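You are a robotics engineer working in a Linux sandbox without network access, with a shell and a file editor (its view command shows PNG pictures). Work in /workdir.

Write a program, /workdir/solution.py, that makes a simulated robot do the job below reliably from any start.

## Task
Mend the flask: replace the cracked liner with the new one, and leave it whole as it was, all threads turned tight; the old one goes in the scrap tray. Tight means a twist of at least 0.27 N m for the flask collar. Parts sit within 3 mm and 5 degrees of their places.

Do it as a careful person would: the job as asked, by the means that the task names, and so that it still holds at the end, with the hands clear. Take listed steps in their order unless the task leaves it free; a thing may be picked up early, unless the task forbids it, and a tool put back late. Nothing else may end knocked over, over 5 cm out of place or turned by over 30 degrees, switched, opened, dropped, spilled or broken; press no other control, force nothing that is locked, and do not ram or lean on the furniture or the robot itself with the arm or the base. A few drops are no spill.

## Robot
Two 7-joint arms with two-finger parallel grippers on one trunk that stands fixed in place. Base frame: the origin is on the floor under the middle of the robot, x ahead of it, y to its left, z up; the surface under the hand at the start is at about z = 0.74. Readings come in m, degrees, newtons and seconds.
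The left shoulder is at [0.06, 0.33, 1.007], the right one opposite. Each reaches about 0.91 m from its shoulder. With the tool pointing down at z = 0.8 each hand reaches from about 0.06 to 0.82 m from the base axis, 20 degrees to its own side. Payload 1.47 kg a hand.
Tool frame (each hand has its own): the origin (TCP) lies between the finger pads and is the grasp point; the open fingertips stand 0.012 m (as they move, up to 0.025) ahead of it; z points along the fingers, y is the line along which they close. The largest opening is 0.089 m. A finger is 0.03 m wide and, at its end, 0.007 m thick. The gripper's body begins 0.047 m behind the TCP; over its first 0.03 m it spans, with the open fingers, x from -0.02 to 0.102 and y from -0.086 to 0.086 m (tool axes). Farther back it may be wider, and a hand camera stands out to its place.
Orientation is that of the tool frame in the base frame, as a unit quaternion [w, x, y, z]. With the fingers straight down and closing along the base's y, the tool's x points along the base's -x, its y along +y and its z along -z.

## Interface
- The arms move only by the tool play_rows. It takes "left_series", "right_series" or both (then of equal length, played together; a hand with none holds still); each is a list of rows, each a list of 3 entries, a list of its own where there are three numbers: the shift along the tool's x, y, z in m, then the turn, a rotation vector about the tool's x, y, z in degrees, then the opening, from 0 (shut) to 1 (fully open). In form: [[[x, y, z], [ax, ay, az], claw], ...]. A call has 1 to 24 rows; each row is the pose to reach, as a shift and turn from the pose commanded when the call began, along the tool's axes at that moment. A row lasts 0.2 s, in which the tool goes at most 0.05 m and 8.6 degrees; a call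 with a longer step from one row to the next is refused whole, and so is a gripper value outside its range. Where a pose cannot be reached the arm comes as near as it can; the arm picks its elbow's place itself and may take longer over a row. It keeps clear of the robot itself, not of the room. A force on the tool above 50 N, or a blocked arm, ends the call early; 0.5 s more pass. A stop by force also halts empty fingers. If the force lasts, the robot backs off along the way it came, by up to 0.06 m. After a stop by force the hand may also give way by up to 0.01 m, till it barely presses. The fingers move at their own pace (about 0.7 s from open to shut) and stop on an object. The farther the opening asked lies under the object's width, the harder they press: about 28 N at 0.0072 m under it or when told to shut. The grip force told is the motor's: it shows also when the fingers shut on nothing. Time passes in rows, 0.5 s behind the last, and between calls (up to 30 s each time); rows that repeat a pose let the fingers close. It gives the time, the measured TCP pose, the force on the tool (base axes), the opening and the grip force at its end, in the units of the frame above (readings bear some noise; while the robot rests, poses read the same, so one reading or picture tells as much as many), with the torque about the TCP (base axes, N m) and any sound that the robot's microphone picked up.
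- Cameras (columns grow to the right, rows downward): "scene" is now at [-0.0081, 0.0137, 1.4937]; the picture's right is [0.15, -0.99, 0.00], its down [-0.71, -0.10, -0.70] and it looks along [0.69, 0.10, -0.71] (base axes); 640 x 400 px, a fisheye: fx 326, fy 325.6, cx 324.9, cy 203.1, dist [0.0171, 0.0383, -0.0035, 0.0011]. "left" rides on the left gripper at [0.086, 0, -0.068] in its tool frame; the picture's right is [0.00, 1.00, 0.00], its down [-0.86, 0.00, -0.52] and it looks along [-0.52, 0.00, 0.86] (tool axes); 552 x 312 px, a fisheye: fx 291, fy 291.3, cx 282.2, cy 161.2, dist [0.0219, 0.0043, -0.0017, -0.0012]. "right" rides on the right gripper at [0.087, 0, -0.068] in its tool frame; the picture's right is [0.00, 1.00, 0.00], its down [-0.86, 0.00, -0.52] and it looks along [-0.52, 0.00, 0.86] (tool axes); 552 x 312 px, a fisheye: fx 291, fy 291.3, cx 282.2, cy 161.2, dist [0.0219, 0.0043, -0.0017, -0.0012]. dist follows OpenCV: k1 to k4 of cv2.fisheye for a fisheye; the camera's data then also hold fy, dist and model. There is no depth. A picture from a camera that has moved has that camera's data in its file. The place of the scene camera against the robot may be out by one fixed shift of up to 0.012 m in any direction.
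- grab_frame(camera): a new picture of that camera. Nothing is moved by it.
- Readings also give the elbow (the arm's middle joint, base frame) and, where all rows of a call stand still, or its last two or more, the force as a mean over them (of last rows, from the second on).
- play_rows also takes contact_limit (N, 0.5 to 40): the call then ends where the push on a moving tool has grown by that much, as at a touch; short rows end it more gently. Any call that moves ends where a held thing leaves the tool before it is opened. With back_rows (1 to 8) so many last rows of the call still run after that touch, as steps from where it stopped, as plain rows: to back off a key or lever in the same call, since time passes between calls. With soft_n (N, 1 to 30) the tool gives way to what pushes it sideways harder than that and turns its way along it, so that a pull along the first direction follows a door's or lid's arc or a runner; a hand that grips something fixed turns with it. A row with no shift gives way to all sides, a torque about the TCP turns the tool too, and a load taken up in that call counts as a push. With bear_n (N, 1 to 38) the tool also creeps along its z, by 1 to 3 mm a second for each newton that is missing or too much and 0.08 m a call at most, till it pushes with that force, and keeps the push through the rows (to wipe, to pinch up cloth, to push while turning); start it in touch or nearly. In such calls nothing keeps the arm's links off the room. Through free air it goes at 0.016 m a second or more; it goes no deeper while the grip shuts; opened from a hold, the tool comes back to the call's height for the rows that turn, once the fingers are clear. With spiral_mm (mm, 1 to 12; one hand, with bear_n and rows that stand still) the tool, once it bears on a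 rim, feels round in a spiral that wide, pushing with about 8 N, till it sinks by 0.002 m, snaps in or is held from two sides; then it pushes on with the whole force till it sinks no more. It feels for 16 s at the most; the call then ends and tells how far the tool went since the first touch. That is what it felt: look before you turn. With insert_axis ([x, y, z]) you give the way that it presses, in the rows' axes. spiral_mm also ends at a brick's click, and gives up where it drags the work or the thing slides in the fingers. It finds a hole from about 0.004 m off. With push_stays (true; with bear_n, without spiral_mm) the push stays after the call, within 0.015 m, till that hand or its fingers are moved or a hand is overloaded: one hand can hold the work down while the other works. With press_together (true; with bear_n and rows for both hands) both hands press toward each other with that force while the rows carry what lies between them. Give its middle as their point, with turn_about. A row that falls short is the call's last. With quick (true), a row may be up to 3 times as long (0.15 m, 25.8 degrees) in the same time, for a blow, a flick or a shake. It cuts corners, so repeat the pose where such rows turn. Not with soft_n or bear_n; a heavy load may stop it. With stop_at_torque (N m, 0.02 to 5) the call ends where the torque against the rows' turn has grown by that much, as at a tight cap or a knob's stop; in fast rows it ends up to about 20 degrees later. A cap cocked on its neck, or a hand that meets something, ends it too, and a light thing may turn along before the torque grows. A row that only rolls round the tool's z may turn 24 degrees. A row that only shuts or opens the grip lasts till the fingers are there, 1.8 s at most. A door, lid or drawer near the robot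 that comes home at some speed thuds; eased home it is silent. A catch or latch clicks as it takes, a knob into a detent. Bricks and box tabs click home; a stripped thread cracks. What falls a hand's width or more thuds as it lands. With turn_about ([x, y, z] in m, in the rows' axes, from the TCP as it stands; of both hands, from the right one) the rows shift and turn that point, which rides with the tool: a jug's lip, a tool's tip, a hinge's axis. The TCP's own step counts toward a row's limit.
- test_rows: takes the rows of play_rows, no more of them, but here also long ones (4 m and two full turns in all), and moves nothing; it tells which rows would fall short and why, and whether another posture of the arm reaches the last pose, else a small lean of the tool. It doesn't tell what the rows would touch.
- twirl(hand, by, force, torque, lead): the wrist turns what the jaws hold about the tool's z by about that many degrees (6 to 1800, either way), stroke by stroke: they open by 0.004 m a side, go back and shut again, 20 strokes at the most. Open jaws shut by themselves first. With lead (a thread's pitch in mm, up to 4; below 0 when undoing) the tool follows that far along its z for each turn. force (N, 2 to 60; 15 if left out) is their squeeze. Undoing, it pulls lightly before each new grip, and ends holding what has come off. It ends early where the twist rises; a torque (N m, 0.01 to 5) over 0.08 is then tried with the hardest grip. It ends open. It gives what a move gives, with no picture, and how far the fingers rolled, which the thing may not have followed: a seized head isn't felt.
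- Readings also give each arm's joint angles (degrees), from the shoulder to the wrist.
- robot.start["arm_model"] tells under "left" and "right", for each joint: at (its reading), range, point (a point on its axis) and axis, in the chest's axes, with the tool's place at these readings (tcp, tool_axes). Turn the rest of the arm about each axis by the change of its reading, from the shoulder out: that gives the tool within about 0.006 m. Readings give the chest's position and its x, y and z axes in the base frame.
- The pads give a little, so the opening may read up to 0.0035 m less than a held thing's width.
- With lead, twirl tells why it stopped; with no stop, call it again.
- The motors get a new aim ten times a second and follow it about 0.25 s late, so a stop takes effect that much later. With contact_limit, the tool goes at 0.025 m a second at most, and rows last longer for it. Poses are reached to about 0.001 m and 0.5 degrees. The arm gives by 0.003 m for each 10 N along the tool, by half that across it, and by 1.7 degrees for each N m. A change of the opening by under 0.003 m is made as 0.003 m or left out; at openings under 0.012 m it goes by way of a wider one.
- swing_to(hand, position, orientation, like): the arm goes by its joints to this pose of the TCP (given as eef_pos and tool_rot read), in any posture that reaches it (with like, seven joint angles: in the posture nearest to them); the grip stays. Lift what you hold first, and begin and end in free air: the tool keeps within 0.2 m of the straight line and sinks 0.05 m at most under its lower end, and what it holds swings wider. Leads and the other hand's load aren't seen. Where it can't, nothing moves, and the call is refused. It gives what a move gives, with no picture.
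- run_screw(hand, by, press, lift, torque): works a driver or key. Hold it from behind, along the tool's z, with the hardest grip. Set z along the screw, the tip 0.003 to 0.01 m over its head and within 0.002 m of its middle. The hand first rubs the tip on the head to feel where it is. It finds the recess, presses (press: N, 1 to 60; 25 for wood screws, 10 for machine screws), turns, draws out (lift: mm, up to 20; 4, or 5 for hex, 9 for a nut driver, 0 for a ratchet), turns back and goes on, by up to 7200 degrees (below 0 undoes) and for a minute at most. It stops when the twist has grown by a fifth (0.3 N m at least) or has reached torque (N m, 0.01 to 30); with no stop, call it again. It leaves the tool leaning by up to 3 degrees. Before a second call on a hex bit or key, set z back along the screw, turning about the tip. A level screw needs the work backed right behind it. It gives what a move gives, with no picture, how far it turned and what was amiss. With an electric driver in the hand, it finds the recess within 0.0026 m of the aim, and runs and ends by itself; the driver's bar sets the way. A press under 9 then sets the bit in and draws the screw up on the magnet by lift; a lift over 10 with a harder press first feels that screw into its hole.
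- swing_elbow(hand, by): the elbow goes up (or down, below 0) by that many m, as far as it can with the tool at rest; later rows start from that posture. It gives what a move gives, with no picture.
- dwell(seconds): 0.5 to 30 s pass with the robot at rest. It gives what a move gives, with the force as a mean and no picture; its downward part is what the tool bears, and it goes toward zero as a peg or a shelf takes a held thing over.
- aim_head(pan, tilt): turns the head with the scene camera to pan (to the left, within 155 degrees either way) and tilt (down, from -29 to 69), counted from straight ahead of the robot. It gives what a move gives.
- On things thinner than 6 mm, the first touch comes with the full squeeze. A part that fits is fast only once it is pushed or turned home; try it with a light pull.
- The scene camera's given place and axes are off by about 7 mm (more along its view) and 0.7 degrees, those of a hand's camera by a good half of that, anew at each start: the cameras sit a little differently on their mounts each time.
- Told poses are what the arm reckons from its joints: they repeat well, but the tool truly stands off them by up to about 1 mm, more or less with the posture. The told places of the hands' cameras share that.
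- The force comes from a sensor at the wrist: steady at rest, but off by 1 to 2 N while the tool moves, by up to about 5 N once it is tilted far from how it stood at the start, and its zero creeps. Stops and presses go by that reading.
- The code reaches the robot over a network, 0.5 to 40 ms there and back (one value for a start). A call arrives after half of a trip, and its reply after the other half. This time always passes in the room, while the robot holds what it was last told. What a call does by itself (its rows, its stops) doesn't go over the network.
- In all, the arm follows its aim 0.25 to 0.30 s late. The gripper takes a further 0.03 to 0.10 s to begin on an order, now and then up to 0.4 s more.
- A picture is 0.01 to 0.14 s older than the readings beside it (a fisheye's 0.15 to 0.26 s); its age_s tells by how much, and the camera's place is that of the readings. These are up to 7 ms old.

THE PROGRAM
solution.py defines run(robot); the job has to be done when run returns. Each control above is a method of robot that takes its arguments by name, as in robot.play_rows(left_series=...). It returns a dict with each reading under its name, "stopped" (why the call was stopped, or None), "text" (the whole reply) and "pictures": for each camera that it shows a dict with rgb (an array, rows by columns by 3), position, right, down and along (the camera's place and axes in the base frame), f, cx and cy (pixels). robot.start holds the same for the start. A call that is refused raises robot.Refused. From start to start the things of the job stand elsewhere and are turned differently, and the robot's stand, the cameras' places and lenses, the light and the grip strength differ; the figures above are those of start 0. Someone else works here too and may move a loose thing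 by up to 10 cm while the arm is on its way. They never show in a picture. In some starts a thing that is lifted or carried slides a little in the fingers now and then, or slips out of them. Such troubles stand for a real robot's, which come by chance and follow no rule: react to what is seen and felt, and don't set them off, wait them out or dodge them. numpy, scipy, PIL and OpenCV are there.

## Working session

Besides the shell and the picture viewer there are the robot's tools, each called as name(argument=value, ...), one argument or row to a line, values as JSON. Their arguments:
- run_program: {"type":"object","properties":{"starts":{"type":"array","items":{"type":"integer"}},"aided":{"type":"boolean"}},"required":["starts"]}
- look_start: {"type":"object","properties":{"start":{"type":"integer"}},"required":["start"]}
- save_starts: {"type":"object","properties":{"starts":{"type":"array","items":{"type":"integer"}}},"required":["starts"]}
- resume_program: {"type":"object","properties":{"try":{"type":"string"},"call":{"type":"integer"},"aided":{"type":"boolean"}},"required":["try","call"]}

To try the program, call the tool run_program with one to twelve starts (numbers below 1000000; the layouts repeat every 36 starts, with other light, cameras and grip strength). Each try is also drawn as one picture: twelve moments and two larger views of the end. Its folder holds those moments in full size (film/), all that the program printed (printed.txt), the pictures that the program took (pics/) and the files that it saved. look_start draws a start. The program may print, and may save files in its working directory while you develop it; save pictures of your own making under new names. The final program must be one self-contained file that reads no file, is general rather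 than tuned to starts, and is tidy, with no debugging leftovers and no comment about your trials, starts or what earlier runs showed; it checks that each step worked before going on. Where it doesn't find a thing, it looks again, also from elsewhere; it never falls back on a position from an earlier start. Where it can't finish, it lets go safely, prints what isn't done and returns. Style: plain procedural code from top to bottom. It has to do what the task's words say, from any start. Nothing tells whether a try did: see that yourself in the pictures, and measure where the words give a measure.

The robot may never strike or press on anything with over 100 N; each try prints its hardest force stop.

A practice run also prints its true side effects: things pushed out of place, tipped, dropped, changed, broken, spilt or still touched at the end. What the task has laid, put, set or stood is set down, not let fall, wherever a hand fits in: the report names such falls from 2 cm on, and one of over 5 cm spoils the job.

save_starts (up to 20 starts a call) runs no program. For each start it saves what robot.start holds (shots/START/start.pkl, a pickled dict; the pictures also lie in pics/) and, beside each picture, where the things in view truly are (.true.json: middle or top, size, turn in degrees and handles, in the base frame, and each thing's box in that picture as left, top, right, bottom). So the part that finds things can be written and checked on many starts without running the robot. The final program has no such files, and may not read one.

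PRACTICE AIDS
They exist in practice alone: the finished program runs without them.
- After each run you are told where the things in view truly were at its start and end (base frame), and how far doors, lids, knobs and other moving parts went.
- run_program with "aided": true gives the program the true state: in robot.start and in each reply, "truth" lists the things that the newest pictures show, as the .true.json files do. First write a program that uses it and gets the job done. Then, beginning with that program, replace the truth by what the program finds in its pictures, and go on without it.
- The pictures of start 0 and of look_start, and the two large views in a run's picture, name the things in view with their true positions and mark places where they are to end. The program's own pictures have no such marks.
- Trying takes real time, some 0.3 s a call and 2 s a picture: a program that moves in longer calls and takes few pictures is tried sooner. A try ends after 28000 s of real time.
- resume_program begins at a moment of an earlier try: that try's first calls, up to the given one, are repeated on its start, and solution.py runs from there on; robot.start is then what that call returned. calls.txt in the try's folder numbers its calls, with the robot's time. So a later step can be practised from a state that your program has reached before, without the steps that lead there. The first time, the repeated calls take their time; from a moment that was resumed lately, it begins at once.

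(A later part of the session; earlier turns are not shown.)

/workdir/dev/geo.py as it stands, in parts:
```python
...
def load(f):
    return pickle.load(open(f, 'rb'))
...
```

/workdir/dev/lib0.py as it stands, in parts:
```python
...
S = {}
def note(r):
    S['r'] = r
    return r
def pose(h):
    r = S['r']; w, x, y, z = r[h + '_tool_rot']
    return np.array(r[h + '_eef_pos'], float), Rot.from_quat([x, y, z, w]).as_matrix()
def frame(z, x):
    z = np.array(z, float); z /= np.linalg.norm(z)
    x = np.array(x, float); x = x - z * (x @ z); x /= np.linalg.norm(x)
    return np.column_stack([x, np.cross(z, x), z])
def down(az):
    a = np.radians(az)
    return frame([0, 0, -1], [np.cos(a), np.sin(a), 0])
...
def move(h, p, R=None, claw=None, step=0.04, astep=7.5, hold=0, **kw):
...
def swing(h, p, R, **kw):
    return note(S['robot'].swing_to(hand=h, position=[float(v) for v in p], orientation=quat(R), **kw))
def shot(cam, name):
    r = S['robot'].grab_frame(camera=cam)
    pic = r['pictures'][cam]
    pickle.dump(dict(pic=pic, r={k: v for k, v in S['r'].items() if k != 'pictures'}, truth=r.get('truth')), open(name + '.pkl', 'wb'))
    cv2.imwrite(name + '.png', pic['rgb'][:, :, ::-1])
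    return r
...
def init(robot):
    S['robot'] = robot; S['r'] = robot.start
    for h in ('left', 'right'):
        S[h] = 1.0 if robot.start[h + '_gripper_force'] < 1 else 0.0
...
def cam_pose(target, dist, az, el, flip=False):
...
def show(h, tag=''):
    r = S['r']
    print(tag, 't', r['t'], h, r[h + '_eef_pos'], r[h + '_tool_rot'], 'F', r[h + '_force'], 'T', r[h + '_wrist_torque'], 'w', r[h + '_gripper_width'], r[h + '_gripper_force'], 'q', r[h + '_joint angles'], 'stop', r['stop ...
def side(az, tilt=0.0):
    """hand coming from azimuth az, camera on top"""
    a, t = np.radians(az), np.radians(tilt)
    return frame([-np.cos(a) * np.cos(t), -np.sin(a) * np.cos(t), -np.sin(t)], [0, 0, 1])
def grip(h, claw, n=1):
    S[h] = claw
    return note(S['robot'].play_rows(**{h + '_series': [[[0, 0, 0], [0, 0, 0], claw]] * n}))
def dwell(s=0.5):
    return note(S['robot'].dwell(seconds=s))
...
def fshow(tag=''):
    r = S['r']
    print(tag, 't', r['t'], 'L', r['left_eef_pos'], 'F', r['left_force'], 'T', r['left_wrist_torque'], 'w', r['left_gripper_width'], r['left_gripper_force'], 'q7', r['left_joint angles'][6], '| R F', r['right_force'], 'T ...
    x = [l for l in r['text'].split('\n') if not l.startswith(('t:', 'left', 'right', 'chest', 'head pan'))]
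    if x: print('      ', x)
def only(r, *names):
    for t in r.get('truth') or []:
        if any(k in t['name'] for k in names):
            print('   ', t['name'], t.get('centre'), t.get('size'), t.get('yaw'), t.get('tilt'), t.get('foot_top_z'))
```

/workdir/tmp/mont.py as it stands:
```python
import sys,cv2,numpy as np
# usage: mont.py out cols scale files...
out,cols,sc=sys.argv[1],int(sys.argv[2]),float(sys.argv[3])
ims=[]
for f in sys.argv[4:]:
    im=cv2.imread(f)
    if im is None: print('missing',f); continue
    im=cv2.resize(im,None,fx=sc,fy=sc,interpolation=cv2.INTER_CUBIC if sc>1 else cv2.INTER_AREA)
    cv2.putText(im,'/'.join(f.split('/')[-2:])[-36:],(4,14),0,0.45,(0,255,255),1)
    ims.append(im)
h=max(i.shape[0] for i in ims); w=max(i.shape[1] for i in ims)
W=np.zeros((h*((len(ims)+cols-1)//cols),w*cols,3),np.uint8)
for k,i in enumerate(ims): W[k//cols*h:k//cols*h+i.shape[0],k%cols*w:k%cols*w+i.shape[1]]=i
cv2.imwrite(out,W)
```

```bash
cd /workdir/runs/009_start0; head -32 printed.txt | cut -c1-200;  python3 ../../tmp/mont.py ../../tmp/m.png 2 1.4 l1.png l3.png l4.png l6.png
```

```text
 t 60.8 L [0.4596, 0.0795, 0.9595] F [-0.1, 0.1, 0.2] T [-0.01, -0.01, 0.0] w 0.0619 0.0 q7 -125.7 | R F [-1.0, -1.2, -3.0] T [-0.05, 0.02, 0.04]
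 t 63.2 L [0.4601, 0.08, 0.9596] F [-0.5, -0.4, -0.1] T [0.06, -0.02, 0.0] w 0.0392 28.0 q7 -125.7 | R F [-0.8, -0.8, -3.8] T [-0.05, 0.03, 0.0]
 t 64.3 L [0.4593, 0.0799, 0.9608] F [0.1, -0.2, -2.4] T [0.04, -0.02, -0.01] w 0.0392 27.2 q7 -125.7 | R F [-1.3, -1.1, -1.6] T [0.0, -0.03, 0.02]
 t 65.5 L [0.4593, 0.0794, 0.9618] F [0.5, 0.6, -5.7] T [0.12, 0.05, -0.01] w 0.0392 28.2 q7 -125.7 | R F [-1.0, -1.8, 2.1] T [0.05, 0.01, 0.02]
 t 66.6 L [0.4596, 0.08, 0.9646] F [-0.3, -0.1, -8.2] T [0.01, -0.03, 0.01] w 0.0392 27.8 q7 -125.9 | R F [-0.8, -1.0, 4.2] T [-0.03, 0.05, 0.04]
 t 67.9 L [0.4598, 0.0791, 0.9688] F [-0.1, -0.2, -0.1] T [0.03, -0.02, 0.0] w 0.0392 27.5 q7 -125.9 | R F [-0.7, -1.3, -1.1] T [-0.14, 0.1, 0.04]
 t 69.0 L [0.4599, 0.0795, 0.9671] F [-0.1, -0.3, 0.0] T [0.06, -0.01, 0.0] w 0.0392 27.8 q7 -125.9 | R F [-0.9, -1.1, -2.9] T [-0.1, 0.08, 0.03]
 t 70.1 L [0.4586, 0.0801, 0.9691] F [0.0, -0.4, -0.1] T [0.04, -0.03, 0.0] w 0.0392 28.7 q7 -126.0 | R F [-1.3, -0.7, -2.9] T [-0.08, 0.07, 0.04]
 t 71.2 L [0.46, 0.0794, 0.9701] F [0.0, -0.2, -0.4] T [0.06, 0.0, -0.01] w 0.0392 27.6 q7 -126.0 | R F [-1.1, -1.1, -3.1] T [-0.06, 0.05, 0.03]
 t 72.4 L [0.4597, 0.0804, 0.972] F [-0.1, 0.0, -0.3] T [0.02, -0.03, 0.0] w 0.0392 28.1 q7 -126.1 | R F [-0.9, -1.1, -3.2] T [-0.06, 0.05, 0.06]
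 t 74.0 L [0.4586, 0.0794, 1.0001] F [0.1, -0.1, -0.7] T [0.05, 0.0, -0.02] w 0.0392 27.9 q7 -126.8 | R F [-0.9, -1.3, -3.5] T [-0.04, 0.03, 0.08]
 t 75.0 L [0.4586, 0.0793, 1.0] F [0.1, -0.2, -0.4] T [0.05, -0.01, -0.02] w 0.0392 27.5 q7 -126.8 | R F [-1.0, -1.3, -3.1] T [-0.07, 0.06, 0.07]
    new liner [0.713, 0.392, 0.838] [0.066, 0.066, 0.178] 49.0 0 [0.749, 0.927]
    stopper [0.458, 0.08, 0.974] [0.04, 0.04, 0.038] -102.0 0 [0.955, 0.993]
    cracked liner [0.46, 0.08, 0.837] [0.066, 0.066, 0.178] -102.0 0 [0.748, 0.927]
STOP stopped in row 1 (left hand): the force on the tool changed by as much as was asked; the commanded pose now lies on the row's line, as far along as the tool got
 t 79.7 L [0.5406, 0.3196, 0.8056] F [-0.4, -0.2, 1.0] T [0.06, -0.02, 0.0] w 0.0374 23.7 q7 -140.8 | R F [-1.0, -1.3, -3.3] T [-0.05, 0.05, 0.08]
       ["stopped in row 1 (left hand): the force on the tool changed by as much as was asked; the commanded pose now lies on the row's line, as far along as the tool got"]
    stopper [0.54, 0.32, 0.768] [0.04, 0.04, 0.038] -100.0 0 [0.749, 0.787]
    flask shell [0.464, 0.102, 0.808] [0.13, 0.086, 0.136] -102.0 0 [0.74, 0.877]
    new liner [0.713, 0.392, 0.838] [0.066, 0.066, 0.178] 49.0 0 [0.749, 0.927]
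    stopper [0.54, 0.32, 0.768] [0.04, 0.04, 0.038] -100.0 0 [0.749, 0.787]
    flask cup [0.545, 0.248, 0.772] [0.057, 0.056, 0.046] -101.0 0 [0.749, 0.795]
    flask collar [0.459, 0.08, 0.899] [0.083, 0.082, 0.072] -102.0 0 [0.862, 0.935]
    cracked liner [0.459, 0.08, 0.837] [0.066, 0.066, 0.178] -102.0 0 [0.748, 0.927]
    scrap tray None [0.112, 0.242] -97.0 None None
    flask board [0.626, 0.314, 0.754] [0.2, 0.26, 0.029] -75.0 0 [0.74, 0.769]
    scrap tray [0.67, -0.165, 0.755] [0.12, 0.25, 0.03] -97.0 0 [0.74, 0.77]
    soap bar [0.44, -0.31, 0.751] [0.07, 0.044, 0.022] -97.0 0 [0.74, 0.762]
 t 87.7 L [0.4593, 0.0787, 0.9413] F [0.4, -0.3, -0.1] T [0.06, 0.07, 0.0] w 0.0665 0.0 q7 -125.8 | R F [-0.8, -0.8, -3.4] T [-0.03, 0.03, 0.03]
 t 90.4 L [0.4588, 0.0789, 0.9417] F [1.3, 0.7, 0.1] T [0.02, -0.07, 0.01] w 0.0479 27.5 q7 -125.7 | R F [-2.2, -1.8, -3.2] T [0.07, -0.01, 0.02]
turn t 91.5 L [0.4588, 0.079, 0.9417] F [0.6, 0.5, -0.2] T [0.03, -0.03, -0.3] w 0.0476 27.7 q7 -124.9 | R F [-1.7, -1.6, -3.3] T [0.07, -0.03, 0.34]
```

View /workdir/tmp/m.png

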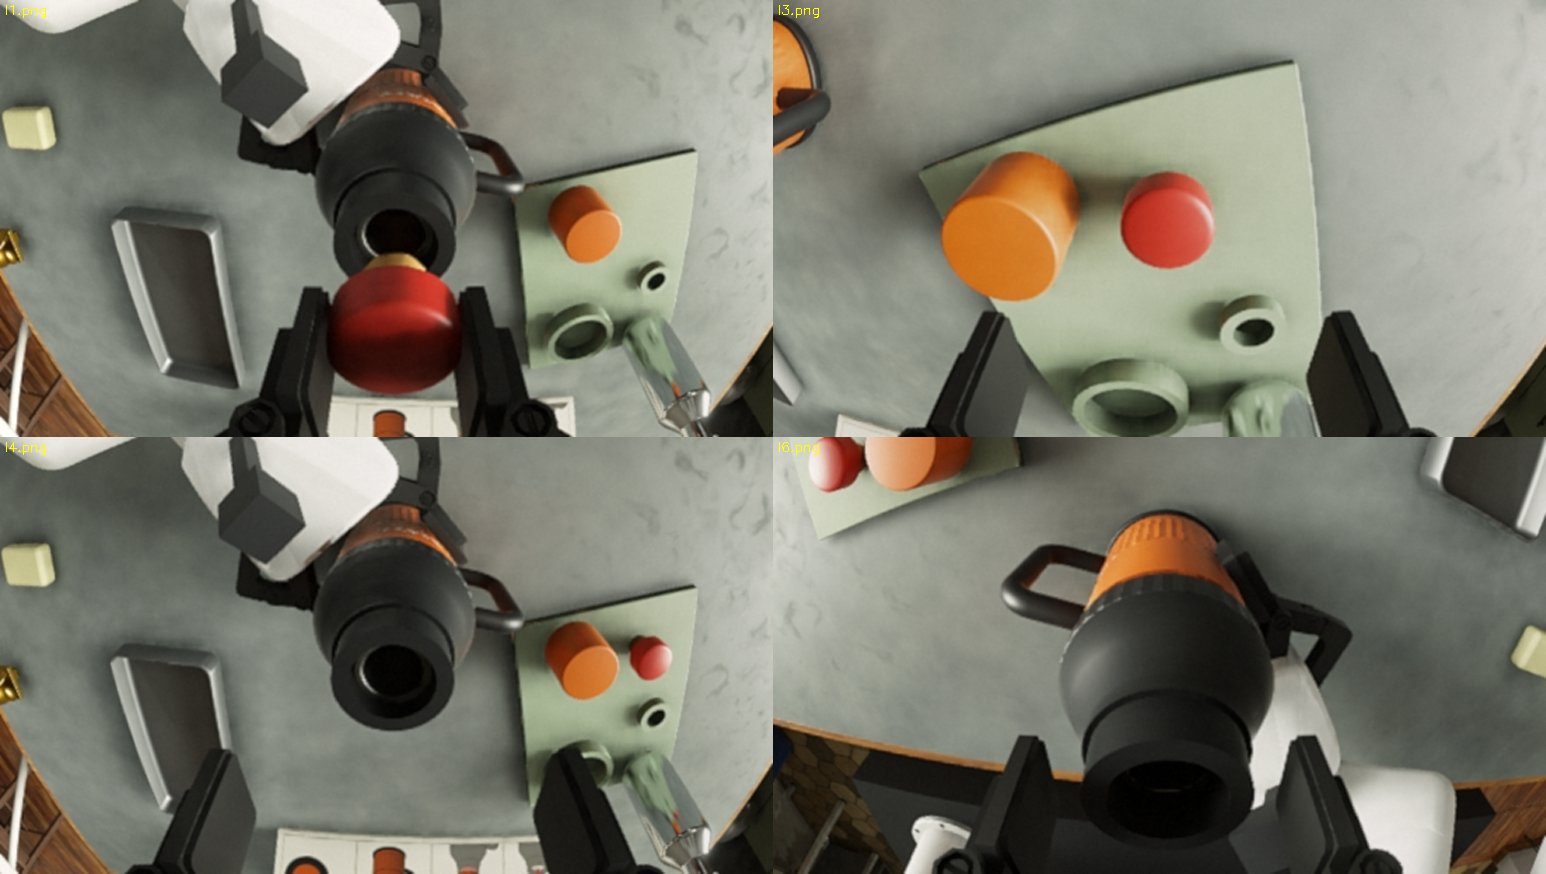

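```bash
cd /workdir; cat > dev/e6.py <<'E'
def run(robot):
    init(robot)
    Z = np.array([0, 0, 1.0]); W = np.array([0.4595, 0.0797, 0])
    fshow()
    p, R = pose('right'); move('right', p - Z * 0.004); dwell(); fshow(); show('right')
    only(shot('left', 'l0'), 'collar', 'shell')
    p, R = pose('left'); move('left', W + Z * 0.949, R, claw=0.75)
    grip('left', 0.0); dwell(); fshow()
    for k in range(3):
        note(robot.play_rows(left_series=[[[0, 0, -0.003 * 20 * i / 360], [0, 0, -20 * i], 0] for i in (1, 2, 2)])); fshow('turn')
        only(shot('left', 'l1'), 'collar', 'shell')
    r = note(robot.twirl(hand='left', by=-900, force=25, lead=-3)); fshow('twirl'); show('right')
    only(shot('left', 'l6'), 'collar', 'shell')
E
cat dev/lib0.py dev/e6.py > solution.py; tail -1 runs/009_start0/calls.txt; cd runs/009_start0;  python3 ../../tmp/mont.py ../../tmp/m.png 2 1.4 l1.png l2.png
```

```text
83 163.3 s grab_frame
```

View /workdir/tmp/m.png

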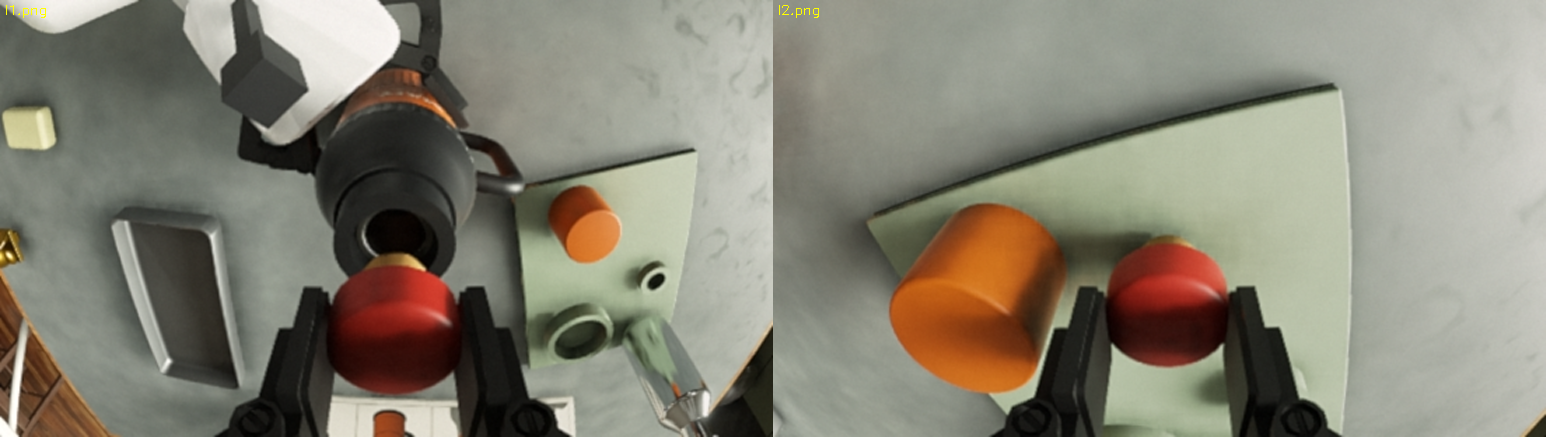

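resume_program(
  try="009_start0",
  call=83,
  aided=true,
)

```text
start 0: the program ran to its end; ended at 194 s after 14 calls; force stops 0; side effects: wj shell is still touched; wj collar is still touched; picture: runs/010_start0/film.png
truly, at the start (base frame, m): flask shell middle [0.606, 0.082, 0.808], turned -101.0 degrees; new liner middle [0.713, 0.392, 0.838], turned 49.0 degrees; flask cup middle [0.602, 0.06, 0.939], turned -101.0 degrees; flask collar middle [0.602, 0.06, 0.898], turned -101.0 degrees; scrap tray top [0.67, -0.165, 0.744], turned -97.0 degrees; soap bar middle [0.44, -0.31, 0.751], turned -97.0 degrees
truly, at the end (base frame, m): flask shell middle [0.464, 0.102, 0.809], turned -102.0 degrees; new liner middle [0.713, 0.392, 0.838], turned 49.0 degrees; stopper middle [0.54, 0.32, 0.768], turned -102.0 degrees; flask cup middle [0.545, 0.248, 0.772], turned -101.0 degrees; flask collar middle [0.46, 0.081, 0.912], turned 10.0 degrees; cracked liner middle [0.459, 0.081, 0.837], turned -102.0 degrees; scrap tray top [0.67, -0.165, 0.744], turned -97.0 degrees; flask board middle [0.626, 0.314, 0.754], turned -75.0 degrees; scrap tray middle [0.67, -0.165, 0.755], turned -97.0 degrees
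 t 168.9 L [0.4585, 0.0787, 0.9428] F [-0.1, -0.3, 0.0] T [0.06, -0.01, -0.01] w 0.0661 0.0 q7 57.2 | R F [-1.2, -0.9, -3.6] T [-0.03, 0.03, 0.01]
       ['taken']
 t 170.7 L [0.4585, 0.0787, 0.9428] F [-0.3, 0.0, -0.1] T [0.01, -0.06, -0.01] w 0.0661 0.0 q7 57.2 | R F [-1.0, -0.5, -1.9] T [-0.11, 0.09, -0.03]
 t 170.7 right [0.4596, 0.0807, 0.8199] [-0.243, 0.663, 0.24, 0.667] F [-1.0, -0.5, -1.9] T [-0.11, 0.09, -0.03] w 0.0794 27.6 q [152.8, -77.4, -120.5, 137.0, 155.2, 73.2, 121.6] stop None
    flask shell [0.464, 0.102, 0.809] [0.13, 0.086, 0.136] -102.0 1 [0.74, 0.878]
    flask collar [0.459, 0.08, 0.906] [0.083, 0.082, 0.072] 79.0 1 [0.87, 0.943]
 t 173.8 L [0.459, 0.0796, 0.9488] F [0.0, -1.8, -0.4] T [0.08, -0.11, 0.01] w 0.0473 27.9 q7 56.8 | R F [-1.6, 0.5, -2.7] T [-0.15, 0.16, -0.04]
turn t 175.0 L [0.4592, 0.0799, 0.9491] F [-0.5, 0.0, 0.2] T [-0.11, -0.1, 0.02] w 0.0473 27.9 q7 88.6 | R F [-0.9, -0.3, -3.1] T [-0.11, 0.2, -0.04]
    flask shell [0.464, 0.102, 0.809] [0.13, 0.086, 0.136] -102.0 1 [0.74, 0.878]
    flask collar [0.459, 0.08, 0.907] [0.083, 0.082, 0.072] 119.0 1 [0.87, 0.943]
turn t 176.1 L [0.4592, 0.0799, 0.9495] F [-1.5, 0.8, 1.1] T [-0.13, 0.07, -0.07] w 0.0473 27.2 q7 121.5 | R F [-0.8, -3.4, -0.7] T [-0.13, 0.14, 0.08]
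    flask shell [0.464, 0.102, 0.809] [0.13, 0.086, 0.136] -102.0 1 [0.74, 0.878]
    flask collar [0.46, 0.08, 0.907] [0.083, 0.082, 0.072] 160.0 1 [0.87, 0.944]
turn t 177.2 L [0.4595, 0.0797, 0.9498] F [-0.8, 0.3, 0.2] T [-0.2, -0.01, 0.01] w 0.0473 28.2 q7 160.7 | R F [0.8, -1.7, -2.4] T [0.09, 0.14, 0.03]
    flask shell [0.464, 0.102, 0.809] [0.13, 0.086, 0.136] -102.0 1 [0.74, 0.878]
    flask collar [0.461, 0.08, 0.907] [0.083, 0.082, 0.072] -160.0 1 [0.871, 0.944]
twirl t 194.4 L [0.4592, 0.0811, 0.9553] F [-0.3, 0.1, -0.7] T [-0.02, -0.06, 0.0] w 0.0473 28.0 q7 149.1 | R F [-0.6, -0.8, -3.6] T [0.01, -0.02, 0.05]
       ['fingers rolled: -170.0', 'strokes: 2', 'stopped: it has come off its thread and is still held']
 t 194.4 right [0.4595, 0.0807, 0.8197] [-0.243, 0.663, 0.24, 0.667] F [-0.6, -0.8, -3.6] T [0.01, -0.02, 0.05] w 0.0794 28.3 q [152.7, -77.5, -120.5, 137.0, 155.1, 73.2, 121.5] stop it has come off its thread and is still held
    flask shell [0.464, 0.102, 0.809] [0.13, 0.086, 0.136] -102.0 0 [0.74, 0.877]
    flask collar [0.46, 0.081, 0.912] [0.083, 0.082, 0.072] 10.0 0 [0.876, 0.949]
```

```bash
cd /workdir; cat > dev/e7.py <<'E'
def run(robot):
    init(robot)
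    Z = np.array([0, 0, 1.0]); W = np.array([0.4595, 0.0807, 0])
    fshow()
    p, R = pose('left')
    move('left', p + Z * 0.075, contact_limit=4); fshow(); dwell(); fshow()
    only(shot('left', 'l0'), '')
    for k in range(1):
        note(robot.play_rows(left_series=[[[0, 0, 0], [0, 0, 22.9 * i], 0] for i in range(1, 13)])); fshow('turn')
    move('left', [0.42, 0.28, 1.03], down(180))
    move('left', [0.42, 0.28, 0.84]); shot('left', 'l1')
    move('left', [0.42, 0.28, 0.815], contact_limit=3, step=0.002); fshow()
    grip('left', 0.8)
    move('left', [0.42, 0.28, 0.89], claw=1.0); only(shot('left', 'l2'), 'collar')
    move('left', [0.42, 0.28, 1.0])
    move('left', W + Z * 0.98); only(shot('left', 'l3'), '')
    move('left', W + Z * 0.94); only(shot('left', 'l4'), 'seal', 'ring')
    p, Rl = cam_pose(W + Z * 0.915, 0.13, 130, 15)
    move('left', W + Z * 1.0)
    move('left', p, Rl); show('left')
    shot('left', 'l5')
    move('left', W + Z * 1.0, down(180))
    shot('right', 'r1')
E
cat dev/lib0.py dev/e7.py > solution.py; tail -1 runs/010_start0/calls.txt
```

```text
97 194.4 s grab_frame
```

resume_program(
  try="010_start0",
  call=97,
  aided=true,
)

```text
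start 0: the program ran to its end; ended at 218 s after 21 calls; force stops 0; side effects: wj shell is still touched; picture: runs/011_start0/film.png
truly, at the start (base frame, m): flask shell middle [0.606, 0.082, 0.808], turned -101.0 degrees; new liner middle [0.713, 0.392, 0.838], turned 49.0 degrees; flask cup middle [0.602, 0.06, 0.939], turned -101.0 degrees; flask collar middle [0.602, 0.06, 0.898], turned -101.0 degrees; scrap tray top [0.67, -0.165, 0.744], turned -97.0 degrees; soap bar middle [0.44, -0.31, 0.751], turned -97.0 degrees
truly, at the end (base frame, m): flask shell middle [0.464, 0.102, 0.809], turned -102.0 degrees; new liner middle [0.713, 0.392, 0.838], turned 49.0 degrees; neck seal middle [0.459, 0.08, 0.904], turned -102.0 degrees; stopper middle [0.54, 0.32, 0.768], turned -102.0 degrees; flask cup middle [0.545, 0.248, 0.772], turned -101.0 degrees; flask collar middle [0.421, 0.28, 0.776], turned 75.0 degrees; cracked liner middle [0.459, 0.08, 0.837], turned -102.0 degrees; scrap tray top [0.67, -0.165, 0.744], turned -97.0 degrees; flask board middle [0.626, 0.314, 0.754], turned -75.0 degrees; scrap tray middle [0.67, -0.165, 0.755], turned -97.0 degrees; soap bar middle [0.44, -0.31, 0.751], turned -97.0 degrees
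809] [0.13, 0.086, 0.136] -102.0 0 [0.74, 0.877]
    new liner [0.713, 0.392, 0.838] [0.066, 0.066, 0.178] 49.0 0 [0.749, 0.927]
    stopper [0.54, 0.32, 0.768] [0.04, 0.04, 0.038] -102.0 0 [0.749, 0.787]
    flask cup [0.545, 0.248, 0.772] [0.057, 0.056, 0.046] -101.0 0 [0.749, 0.795]
    flask collar [0.459, 0.081, 0.988] [0.083, 0.082, 0.072] 10.0 0 [0.952, 1.024]
    cracked liner [0.459, 0.081, 0.837] [0.066, 0.066, 0.178] -102.0 0 [0.748, 0.927]
    scrap tray None [0.112, 0.242] -97.0 None None
    flask board [0.626, 0.314, 0.754] [0.2, 0.26, 0.029] -75.0 0 [0.74, 0.769]
    scrap tray [0.67, -0.165, 0.755] [0.12, 0.25, 0.03] -97.0 0 [0.74, 0.77]
turn t 201.9 L [0.4588, 0.0803, 1.0312] F [-0.3, -0.4, -1.0] T [0.06, -0.05, 0.01] w 0.0473 28.0 q7 -131.2 | R F [-1.1, -0.8, -3.1] T [-0.04, 0.04, 0.01]
STOP stopped in row 13 (left hand): the force on the tool changed by as much as was asked; the commanded pose now lies on the row's line, as far along as the tool got
 t 208.5 L [0.4207, 0.2802, 0.8186] F [0.4, 0.2, 0.9] T [-0.04, 0.06, 0.0] w 0.0473 27.5 q7 -175.1 | R F [-1.0, -1.0, -2.6] T [-0.09, 0.11, 0.03]
       ["stopped in row 13 (left hand): the force on the tool changed by as much as was asked; the commanded pose now lies on the row's line, as far along as the tool got"]
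    flask collar [0.421, 0.28, 0.776] [0.083, 0.082, 0.072] 75.0 0 [0.74, 0.812]
    flask shell [0.464, 0.102, 0.809] [0.13, 0.086, 0.136] -102.0 0 [0.74, 0.877]
    new liner [0.713, 0.392, 0.838] [0.066, 0.066, 0.178] 49.0 0 [0.749, 0.927]
    neck seal [0.459, 0.08, 0.904] [0.045, 0.043, 0.012] -102.0 0 [0.898, 0.91]
    stopper [0.54, 0.32, 0.768] [0.04, 0.04, 0.038] -102.0 0 [0.749, 0.787]
    flask cup [0.545, 0.248, 0.772] [0.057, 0.056, 0.046] -101.0 0 [0.749, 0.795]
    flask collar [0.421, 0.28, 0.776] [0.083, 0.082, 0.072] 75.0 0 [0.74, 0.812]
    cracked liner [0.459, 0.081, 0.837] [0.066, 0.066, 0.178] -102.0 0 [0.748, 0.927]
    scrap tray None [0.112, 0.242] -97.0 None None
    flask board [0.626, 0.314, 0.754] [0.2, 0.26, 0.029] -75.0 0 [0.74, 0.769]
    scrap tray [0.67, -0.165, 0.755] [0.12, 0.25, 0.03] -97.0 0 [0.74, 0.77]
    soap bar [0.44, -0.31, 0.751] [0.07, 0.044, 0.022] -97.0 0 [0.74, 0.762]
    neck seal [0.459, 0.08, 0.904] [0.045, 0.043, 0.012] -102.0 0 [0.898, 0.91]
 t 216.8 left [0.4558, 0.0843, 0.9858] [0.128, 0.148, 0.979, -0.059] F [0.0, -0.3, -0.6] T [0.03, -0.03, 0.01] w 0.0886 0.1 q [175.1, 15.1, -145.4, 131.9, 13.4, 45.1, -175.5] stop None
```

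```bash
cd /workdir/runs/011_start0; python3 ../../tmp/mont.py ../../tmp/m.png 2 1.4 l0.png l2.png l3.png l4.png l5.png r1.png; cd /workdir; cat > tmp/a.py <<'E'
import sys; sys.path.insert(0,'/workdir/dev')
from geo import *
d=load('runs/011_start0/l5.pkl'); print(d['pic']['position'], d['r']['left_joint angles'])
E
python3 tmp/a.py
```

```text
[0.3601 0.1177 1.0284] [175.1, 15.1, -145.4, 131.9, 13.4, 45.1, -175.5]
```

View /workdir/tmp/m.png

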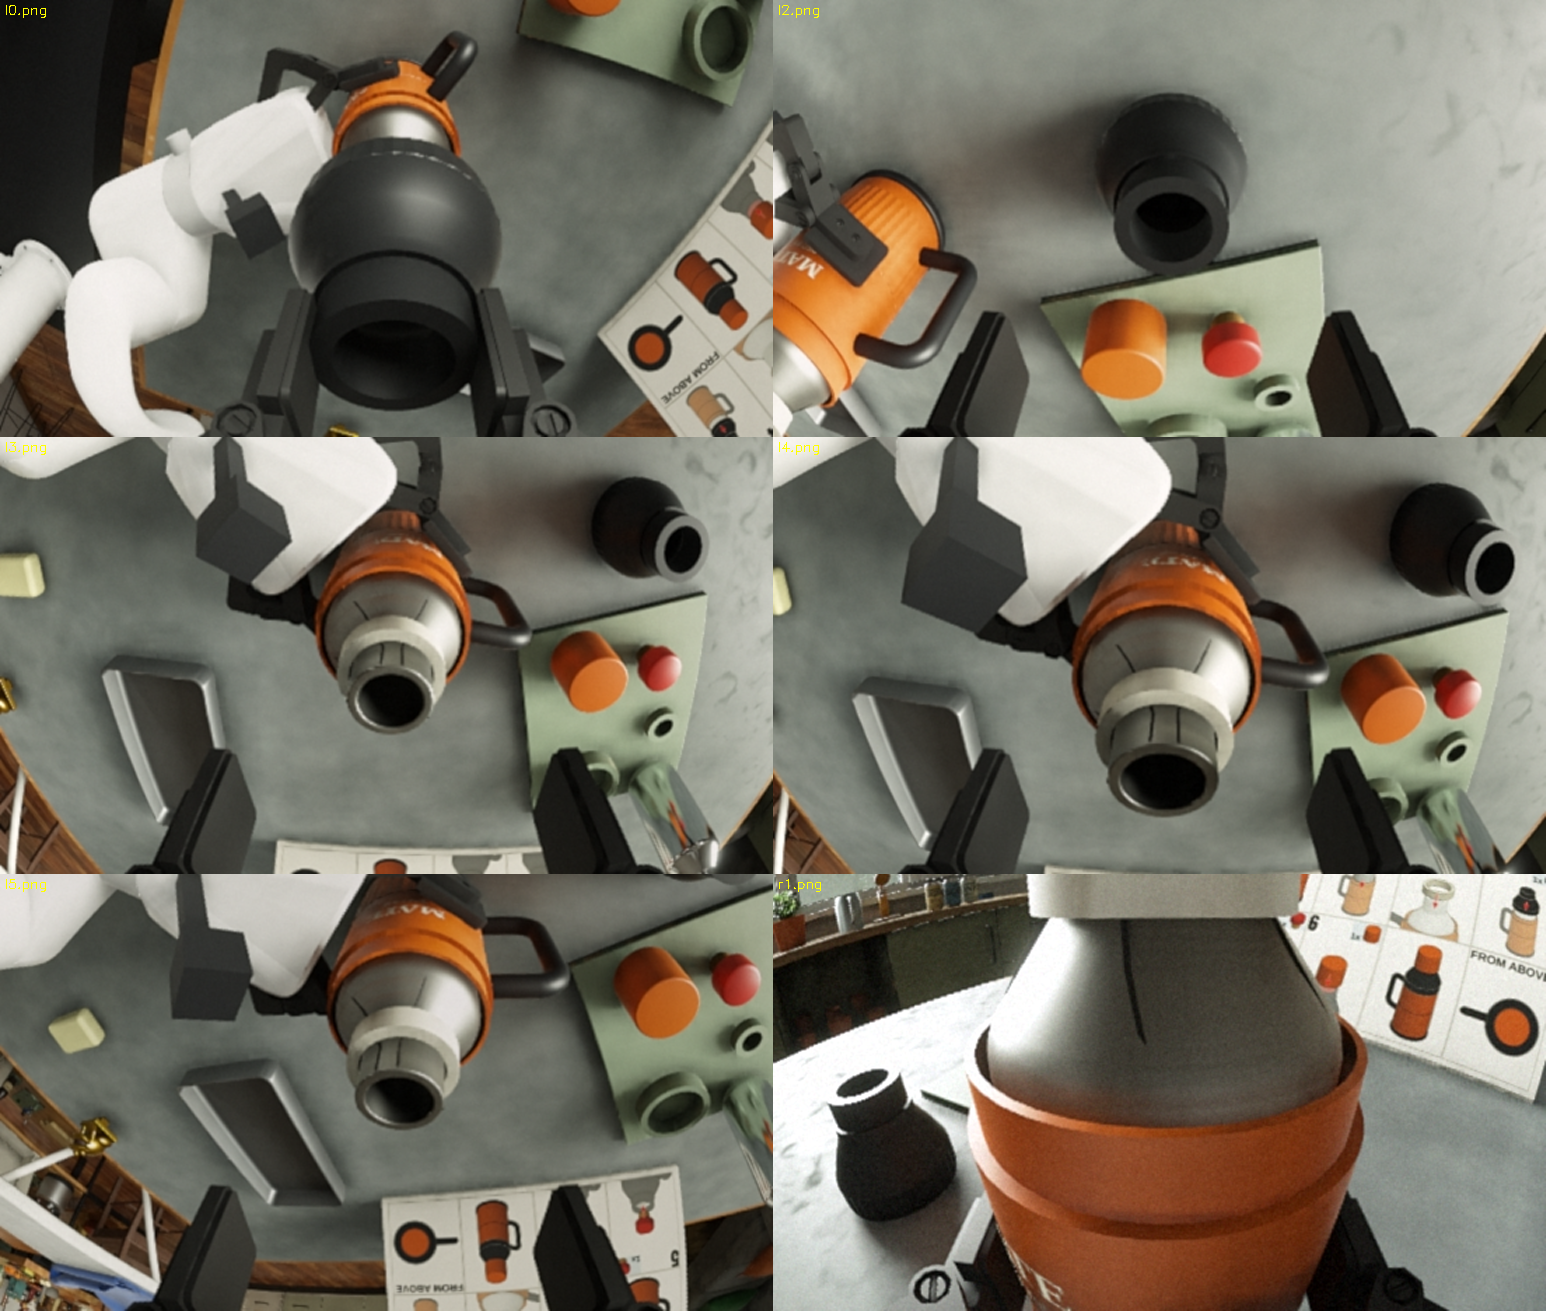

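```bash
cd /workdir; cat > dev/e8.py <<'E'
def run(robot):
    init(robot)
    Z = np.array([0, 0, 1.0]); W = np.array([0.459, 0.0805, 0])
    swing('left', W + Z * 1.0, down(200), like=[60, -10, -10, 100, 0, 90, -120]); show('left')
    move('left', W + Z * 0.921, claw=0.62); fshow()
    for w in (0.050, 0.046, 0.042, 0.038, 0.0):
        grip('left', w / 0.0889); dwell(); fshow('ask %.3f' % w)
    shot('left', 'l0'); shot('right', 'r0')
    for k in range(6):
        move('left', W + Z * (0.921 + 0.003 * (k + 1)), hold=2); fshow()
    move('left', W + Z * 0.97); only(shot('left', 'l1'), 'seal', 'cracked')
    move('left', [0.38, 0.18, 0.97]); move('left', [0.38, 0.18, 0.79]); only(shot('left', 'l2'), 'seal')
    move('left', [0.38, 0.18, 0.762], contact_limit=3, step=0.002); fshow()
    grip('left', 0.7)
    move('left', [0.38, 0.18, 0.83], claw=1.0); only(shot('left', 'l3'), 'seal')
    move('left', [0.38, 0.18, 0.99]); move('left', W + Z * 0.99); move('left', W + Z * 0.96); shot('left', 'l4')
    move('left', W + Z * 0.927, claw=0.55); grip('left', 0.0); dwell(); fshow()
    for k in range(3):
        move('left', W + Z * (0.927 + 0.003 * (k + 1)), hold=2); fshow()
    move('left', W + Z * 1.0, contact_limit=6); fshow(); shot('right', 'r1')
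    move('left', W + Z * 1.075, contact_limit=6); dwell(); fshow(); shot('right', 'r2'); only(shot('left', 'l5'), 'cracked')
    show('left')
E
cat dev/lib0.py dev/e8.py > solution.py; tail -1 runs/011_start0/calls.txt
```

```text
118 218.2 s grab_frame
```

resume_program(
  try="011_start0",
  call=118,
  aided=true,
)

```text
start 0: the program ran to its end; ended at 265 s after 45 calls; force stops 0; side effects: wj shell is still touched; wj liner cracked is still touched; picture: runs/012_start0/film.png
truly, at the start (base frame, m): flask shell middle [0.606, 0.082, 0.808], turned -101.0 degrees; new liner middle [0.713, 0.392, 0.838], turned 49.0 degrees; flask cup middle [0.602, 0.06, 0.939], turned -101.0 degrees; flask collar middle [0.602, 0.06, 0.898], turned -101.0 degrees; scrap tray top [0.67, -0.165, 0.744], turned -97.0 degrees; soap bar middle [0.44, -0.31, 0.751], turned -97.0 degrees
truly, at the end (base frame, m): flask shell middle [0.464, 0.102, 0.809], turned -102.0 degrees; new liner middle [0.713, 0.392, 0.838], turned 49.0 degrees; neck seal middle [0.382, 0.179, 0.746], turned -100.0 degrees; stopper middle [0.54, 0.32, 0.768], turned -102.0 degrees; flask cup middle [0.545, 0.248, 0.772], turned -101.0 degrees; flask collar middle [0.421, 0.28, 0.776], turned 75.0 degrees; cracked liner middle [0.459, 0.081, 0.985], turned -104.0 degrees; scrap tray top [0.67, -0.165, 0.744], turned -97.0 degrees; flask board middle [0.626, 0.314, 0.754], turned -75.0 degrees; scrap tray middle [0.67, -0.165, 0.755], turned -97.0 degrees; soap bar middle [0.44, -0.31, 0.751], turned -97.0 degrees
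-0.02, 0.0] w 0.0448 23.9 q7 -130.2 | R F [-1.2, -1.2, -2.9] T [-0.06, 0.06, 0.04]
 t 236.5 L [0.459, 0.081, 0.9331] F [0.3, -0.1, -0.6] T [0.02, 0.04, 0.0] w 0.0448 23.2 q7 -130.0 | R F [-1.3, -1.2, -2.7] T [-0.07, 0.08, 0.04]
 t 237.6 L [0.4594, 0.0799, 0.9361] F [0.0, 0.0, -0.1] T [0.01, 0.0, -0.01] w 0.0448 23.4 q7 -129.9 | R F [-1.2, -1.1, -2.6] T [-0.08, 0.09, 0.04]
 t 238.7 L [0.4591, 0.0809, 0.9387] F [-0.2, -0.6, -0.4] T [0.11, -0.04, -0.01] w 0.0448 23.2 q7 -129.7 | R F [-1.4, -1.2, -3.0] T [-0.05, 0.05, 0.02]
    neck seal [0.46, 0.081, 0.943] [0.045, 0.043, 0.012] -105.0 2 [0.936, 0.95]
    cracked liner [0.46, 0.08, 0.837] [0.066, 0.066, 0.178] -104.0 0 [0.748, 0.927]
    neck seal [0.382, 0.18, 0.763] [0.045, 0.043, 0.012] -102.0 1 [0.756, 0.769]
STOP stopped in row 11 (left hand): the force on the tool changed by as much as was asked; the commanded pose now lies on the row's line, as far along as the tool got
 t 245.5 L [0.3803, 0.179, 0.7737] F [0.1, -0.2, -0.5] T [0.04, -0.01, 0.0] w 0.022 25.8 q7 -139.1 | R F [-1.0, -1.2, -2.4] T [-0.1, 0.11, 0.07]
       ["stopped in row 11 (left hand): the force on the tool changed by as much as was asked; the commanded pose now lies on the row's line, as far along as the tool got"]
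    neck seal [0.382, 0.179, 0.746] [0.045, 0.043, 0.012] -100.0 0 [0.74, 0.752]
 t 254.1 L [0.4585, 0.0808, 0.927] F [0.1, -0.1, 0.2] T [0.0, -0.03, 0.0] w 0.0329 27.9 q7 -130.3 | R F [-1.2, -0.3, -2.9] T [-0.11, 0.09, -0.01]
 t 255.2 L [0.4586, 0.0797, 0.9295] F [-0.1, -0.1, -2.2] T [0.09, 0.03, 0.0] w 0.0329 27.7 q7 -130.1 | R F [-0.7, -0.7, -0.8] T [-0.08, 0.06, 0.0]
 t 256.3 L [0.4593, 0.081, 0.9325] F [-0.7, -0.1, -2.4] T [0.02, -0.04, -0.01] w 0.0329 28.0 q7 -130.2 | R F [-0.7, -0.4, -1.0] T [-0.06, 0.04, -0.01]
 t 257.4 L [0.4595, 0.0799, 0.9363] F [-0.4, -0.1, -2.0] T [0.13, 0.04, 0.0] w 0.0329 28.2 q7 -129.9 | R F [-0.5, -0.9, -1.0] T [-0.08, 0.07, 0.0]
 t 260.5 L [0.4584, 0.0811, 1.0007] F [-0.1, 0.1, -2.4] T [-0.01, -0.02, 0.0] w 0.0329 28.3 q7 -127.2 | R F [-1.0, -0.6, -0.9] T [-0.07, 0.08, -0.01]
 t 265.0 L [0.4585, 0.0806, 1.0746] F [-0.2, 0.1, -2.2] T [-0.01, -0.03, -0.01] w 0.0329 28.2 q7 -126.8 | R F [-1.0, -0.6, -0.8] T [-0.07, 0.09, -0.01]
    cracked liner [0.459, 0.081, 0.985] [0.066, 0.066, 0.178] -104.0 0 [0.896, 1.074]
 t 265.0 left [0.4585, 0.0806, 1.0746] [0.0, -0.173, 0.985, 0.001] F [-0.2, 0.1, -2.2] T [-0.01, -0.03, -0.01] w 0.0329 28.2 q [73.9, -2.2, -41.0, 101.1, -1.5, 80.7, -126.8] stop None
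```

```bash
cd /workdir/runs/012_start0; head -12 printed.txt | cut -c1-170; python3 ../../tmp/mont.py ../../tmp/m.png 3 1.1 l0.png l1.png l2.png l3.png l4.png l5.png r0.png r1.png r2.png
```

```text
 t 220.9 left [0.4594, 0.0805, 1.0001] [0.001, -0.172, 0.985, -0.002] F [0.1, 0.1, -0.9] T [-0.01, 0.01, -0.01] w 0.0886 0.1 q [78.8, -1.5, -46.3, 112.7, -1.2, 68.2, -127
 t 221.8 L [0.4588, 0.0816, 0.9209] F [0.3, -0.4, -0.2] T [0.07, 0.03, 0.0] w 0.0556 0.1 q7 -130.8 | R F [-1.0, -0.9, -3.1] T [-0.04, 0.04, 0.03]
ask 0.050 t 223.8 L [0.4588, 0.0808, 0.9206] F [0.1, -0.2, -0.3] T [0.05, 0.01, 0.0] w 0.0497 0.1 q7 -130.8 | R F [-1.1, -0.9, -3.1] T [-0.03, 0.04, 0.02]
ask 0.046 t 226.0 L [0.4588, 0.0807, 0.9206] F [-0.2, -0.6, -0.1] T [0.05, -0.04, 0.0] w 0.0455 0.5 q7 -130.8 | R F [-0.9, -0.8, -3.1] T [-0.07, 0.05, 0.06]
ask 0.042 t 228.3 L [0.4583, 0.0807, 0.9208] F [0.2, -0.5, -0.1] T [0.02, -0.03, 0.0] w 0.0448 7.8 q7 -130.7 | R F [-1.2, -0.6, -3.0] T [-0.08, 0.05, 0.04]
ask 0.038 t 230.2 L [0.4584, 0.0807, 0.9208] F [0.3, -0.4, -0.1] T [0.05, 0.02, 0.01] w 0.0448 23.5 q7 -130.7 | R F [-1.2, -0.7, -3.2] T [-0.08, 0.04, 0.03]
ask 0.000 t 231.9 L [0.4584, 0.0807, 0.9208] F [0.1, -0.2, 0.0] T [0.01, -0.01, 0.0] w 0.0448 23.5 q7 -130.7 | R F [-1.1, -0.6, -3.2] T [-0.08, 0.03, 0.02]
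 t 233.1 L [0.4589, 0.0801, 0.9243] F [0.3, -0.4, -0.3] T [0.07, 0.02, -0.01] w 0.0448 23.7 q7 -130.6 | R F [-1.3, -1.1, -2.6] T [-0.08, 0.09, 0.02]
 t 234.2 L [0.4587, 0.0813, 0.9266] F [0.1, -0.3, -0.3] T [0.03, -0.01, 0.01] w 0.0448 23.7 q7 -130.4 | R F [-1.3, -1.1, -2.9] T [-0.07, 0.05, 0.04]
 t 235.3 L [0.4591, 0.0799, 0.9299] F [-0.1, 0.0, -0.4] T [0.01, -0.02, 0.0] w 0.0448 23.9 q7 -130.2 | R F [-1.2, -1.2, -2.9] T [-0.06, 0.06, 0.04]
 t 236.5 L [0.459, 0.081, 0.9331] F [0.3, -0.1, -0.6] T [0.02, 0.04, 0.0] w 0.0448 23.2 q7 -130.0 | R F [-1.3, -1.2, -2.7] T [-0.07, 0.08, 0.04]
 t 237.6 L [0.4594, 0.0799, 0.9361] F [0.0, 0.0, -0.1] T [0.01, 0.0, -0.01] w 0.0448 23.4 q7 -129.9 | R F [-1.2, -1.1, -2.6] T [-0.08, 0.09, 0.04]
```

View /workdir/tmp/m.png

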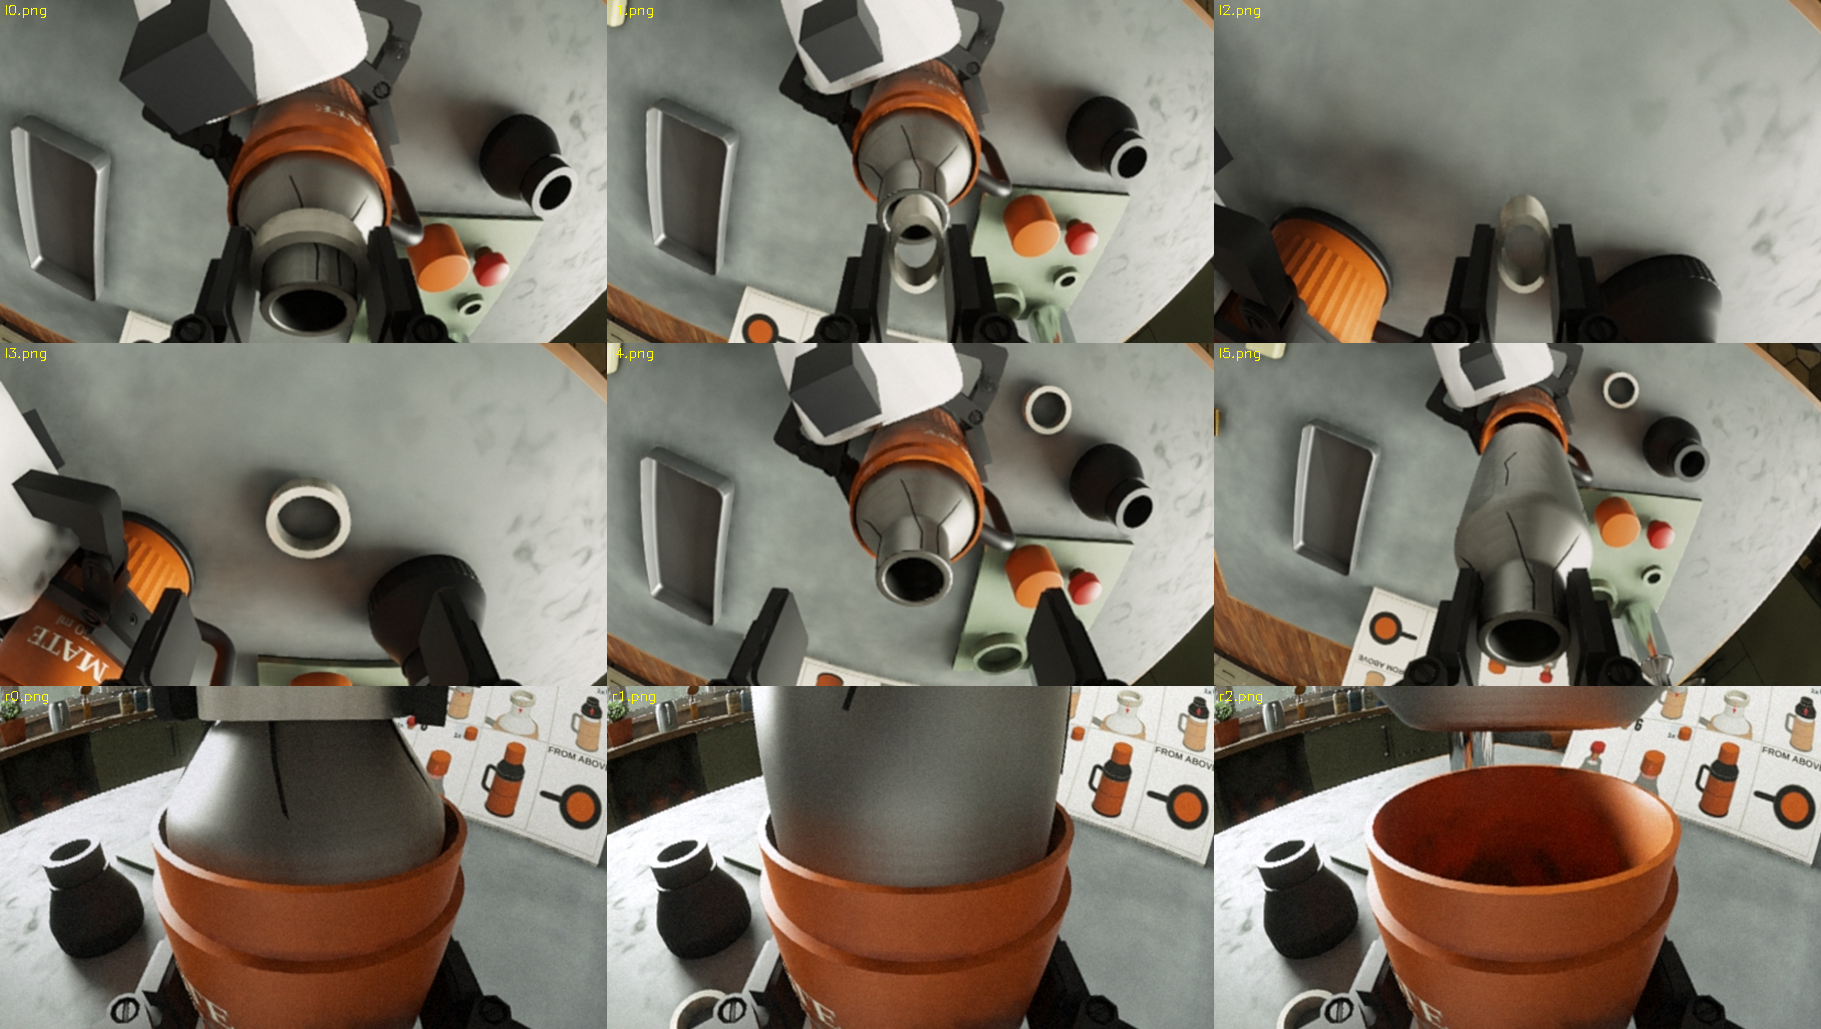

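```bash
cd /workdir; cat > dev/e9.py <<'E'
def run(robot):
    init(robot)
    def sw(h, p, R, like):
        try: swing(h, p, R, like=like)
        except robot.Refused as e: print('refused', h, p, e)
    sw('left', [0.22, 0.68, 1.15], down(335), [-65, -20, 0, 110, 0, 90, -90])
    sw('right', [0.30, -0.55, 1.15], down(137), [-40, -20, 0, 110, 0, 90, -170])
    note(robot.aim_head(pan=12, tilt=52))
    shot('scene', 's1')
    sw('left', [0.52, 0.38, 1.12], frame([0.5, 0, -0.866], [0, 0, 1]), [0, -10, 0, 110, 0, 50, 0])
    shot('left', 'l1')
    sw('right', [0.46, -0.12, 1.06], side(215, 30), [40, -20, 0, 150, 0, 0, 0])
    shot('right', 'r1')
    print(S['r']['left_joint angles'], S['r']['right_joint angles'])
E
cat dev/lib0.py dev/e9.py > solution.py
```

```text
(no output)
```

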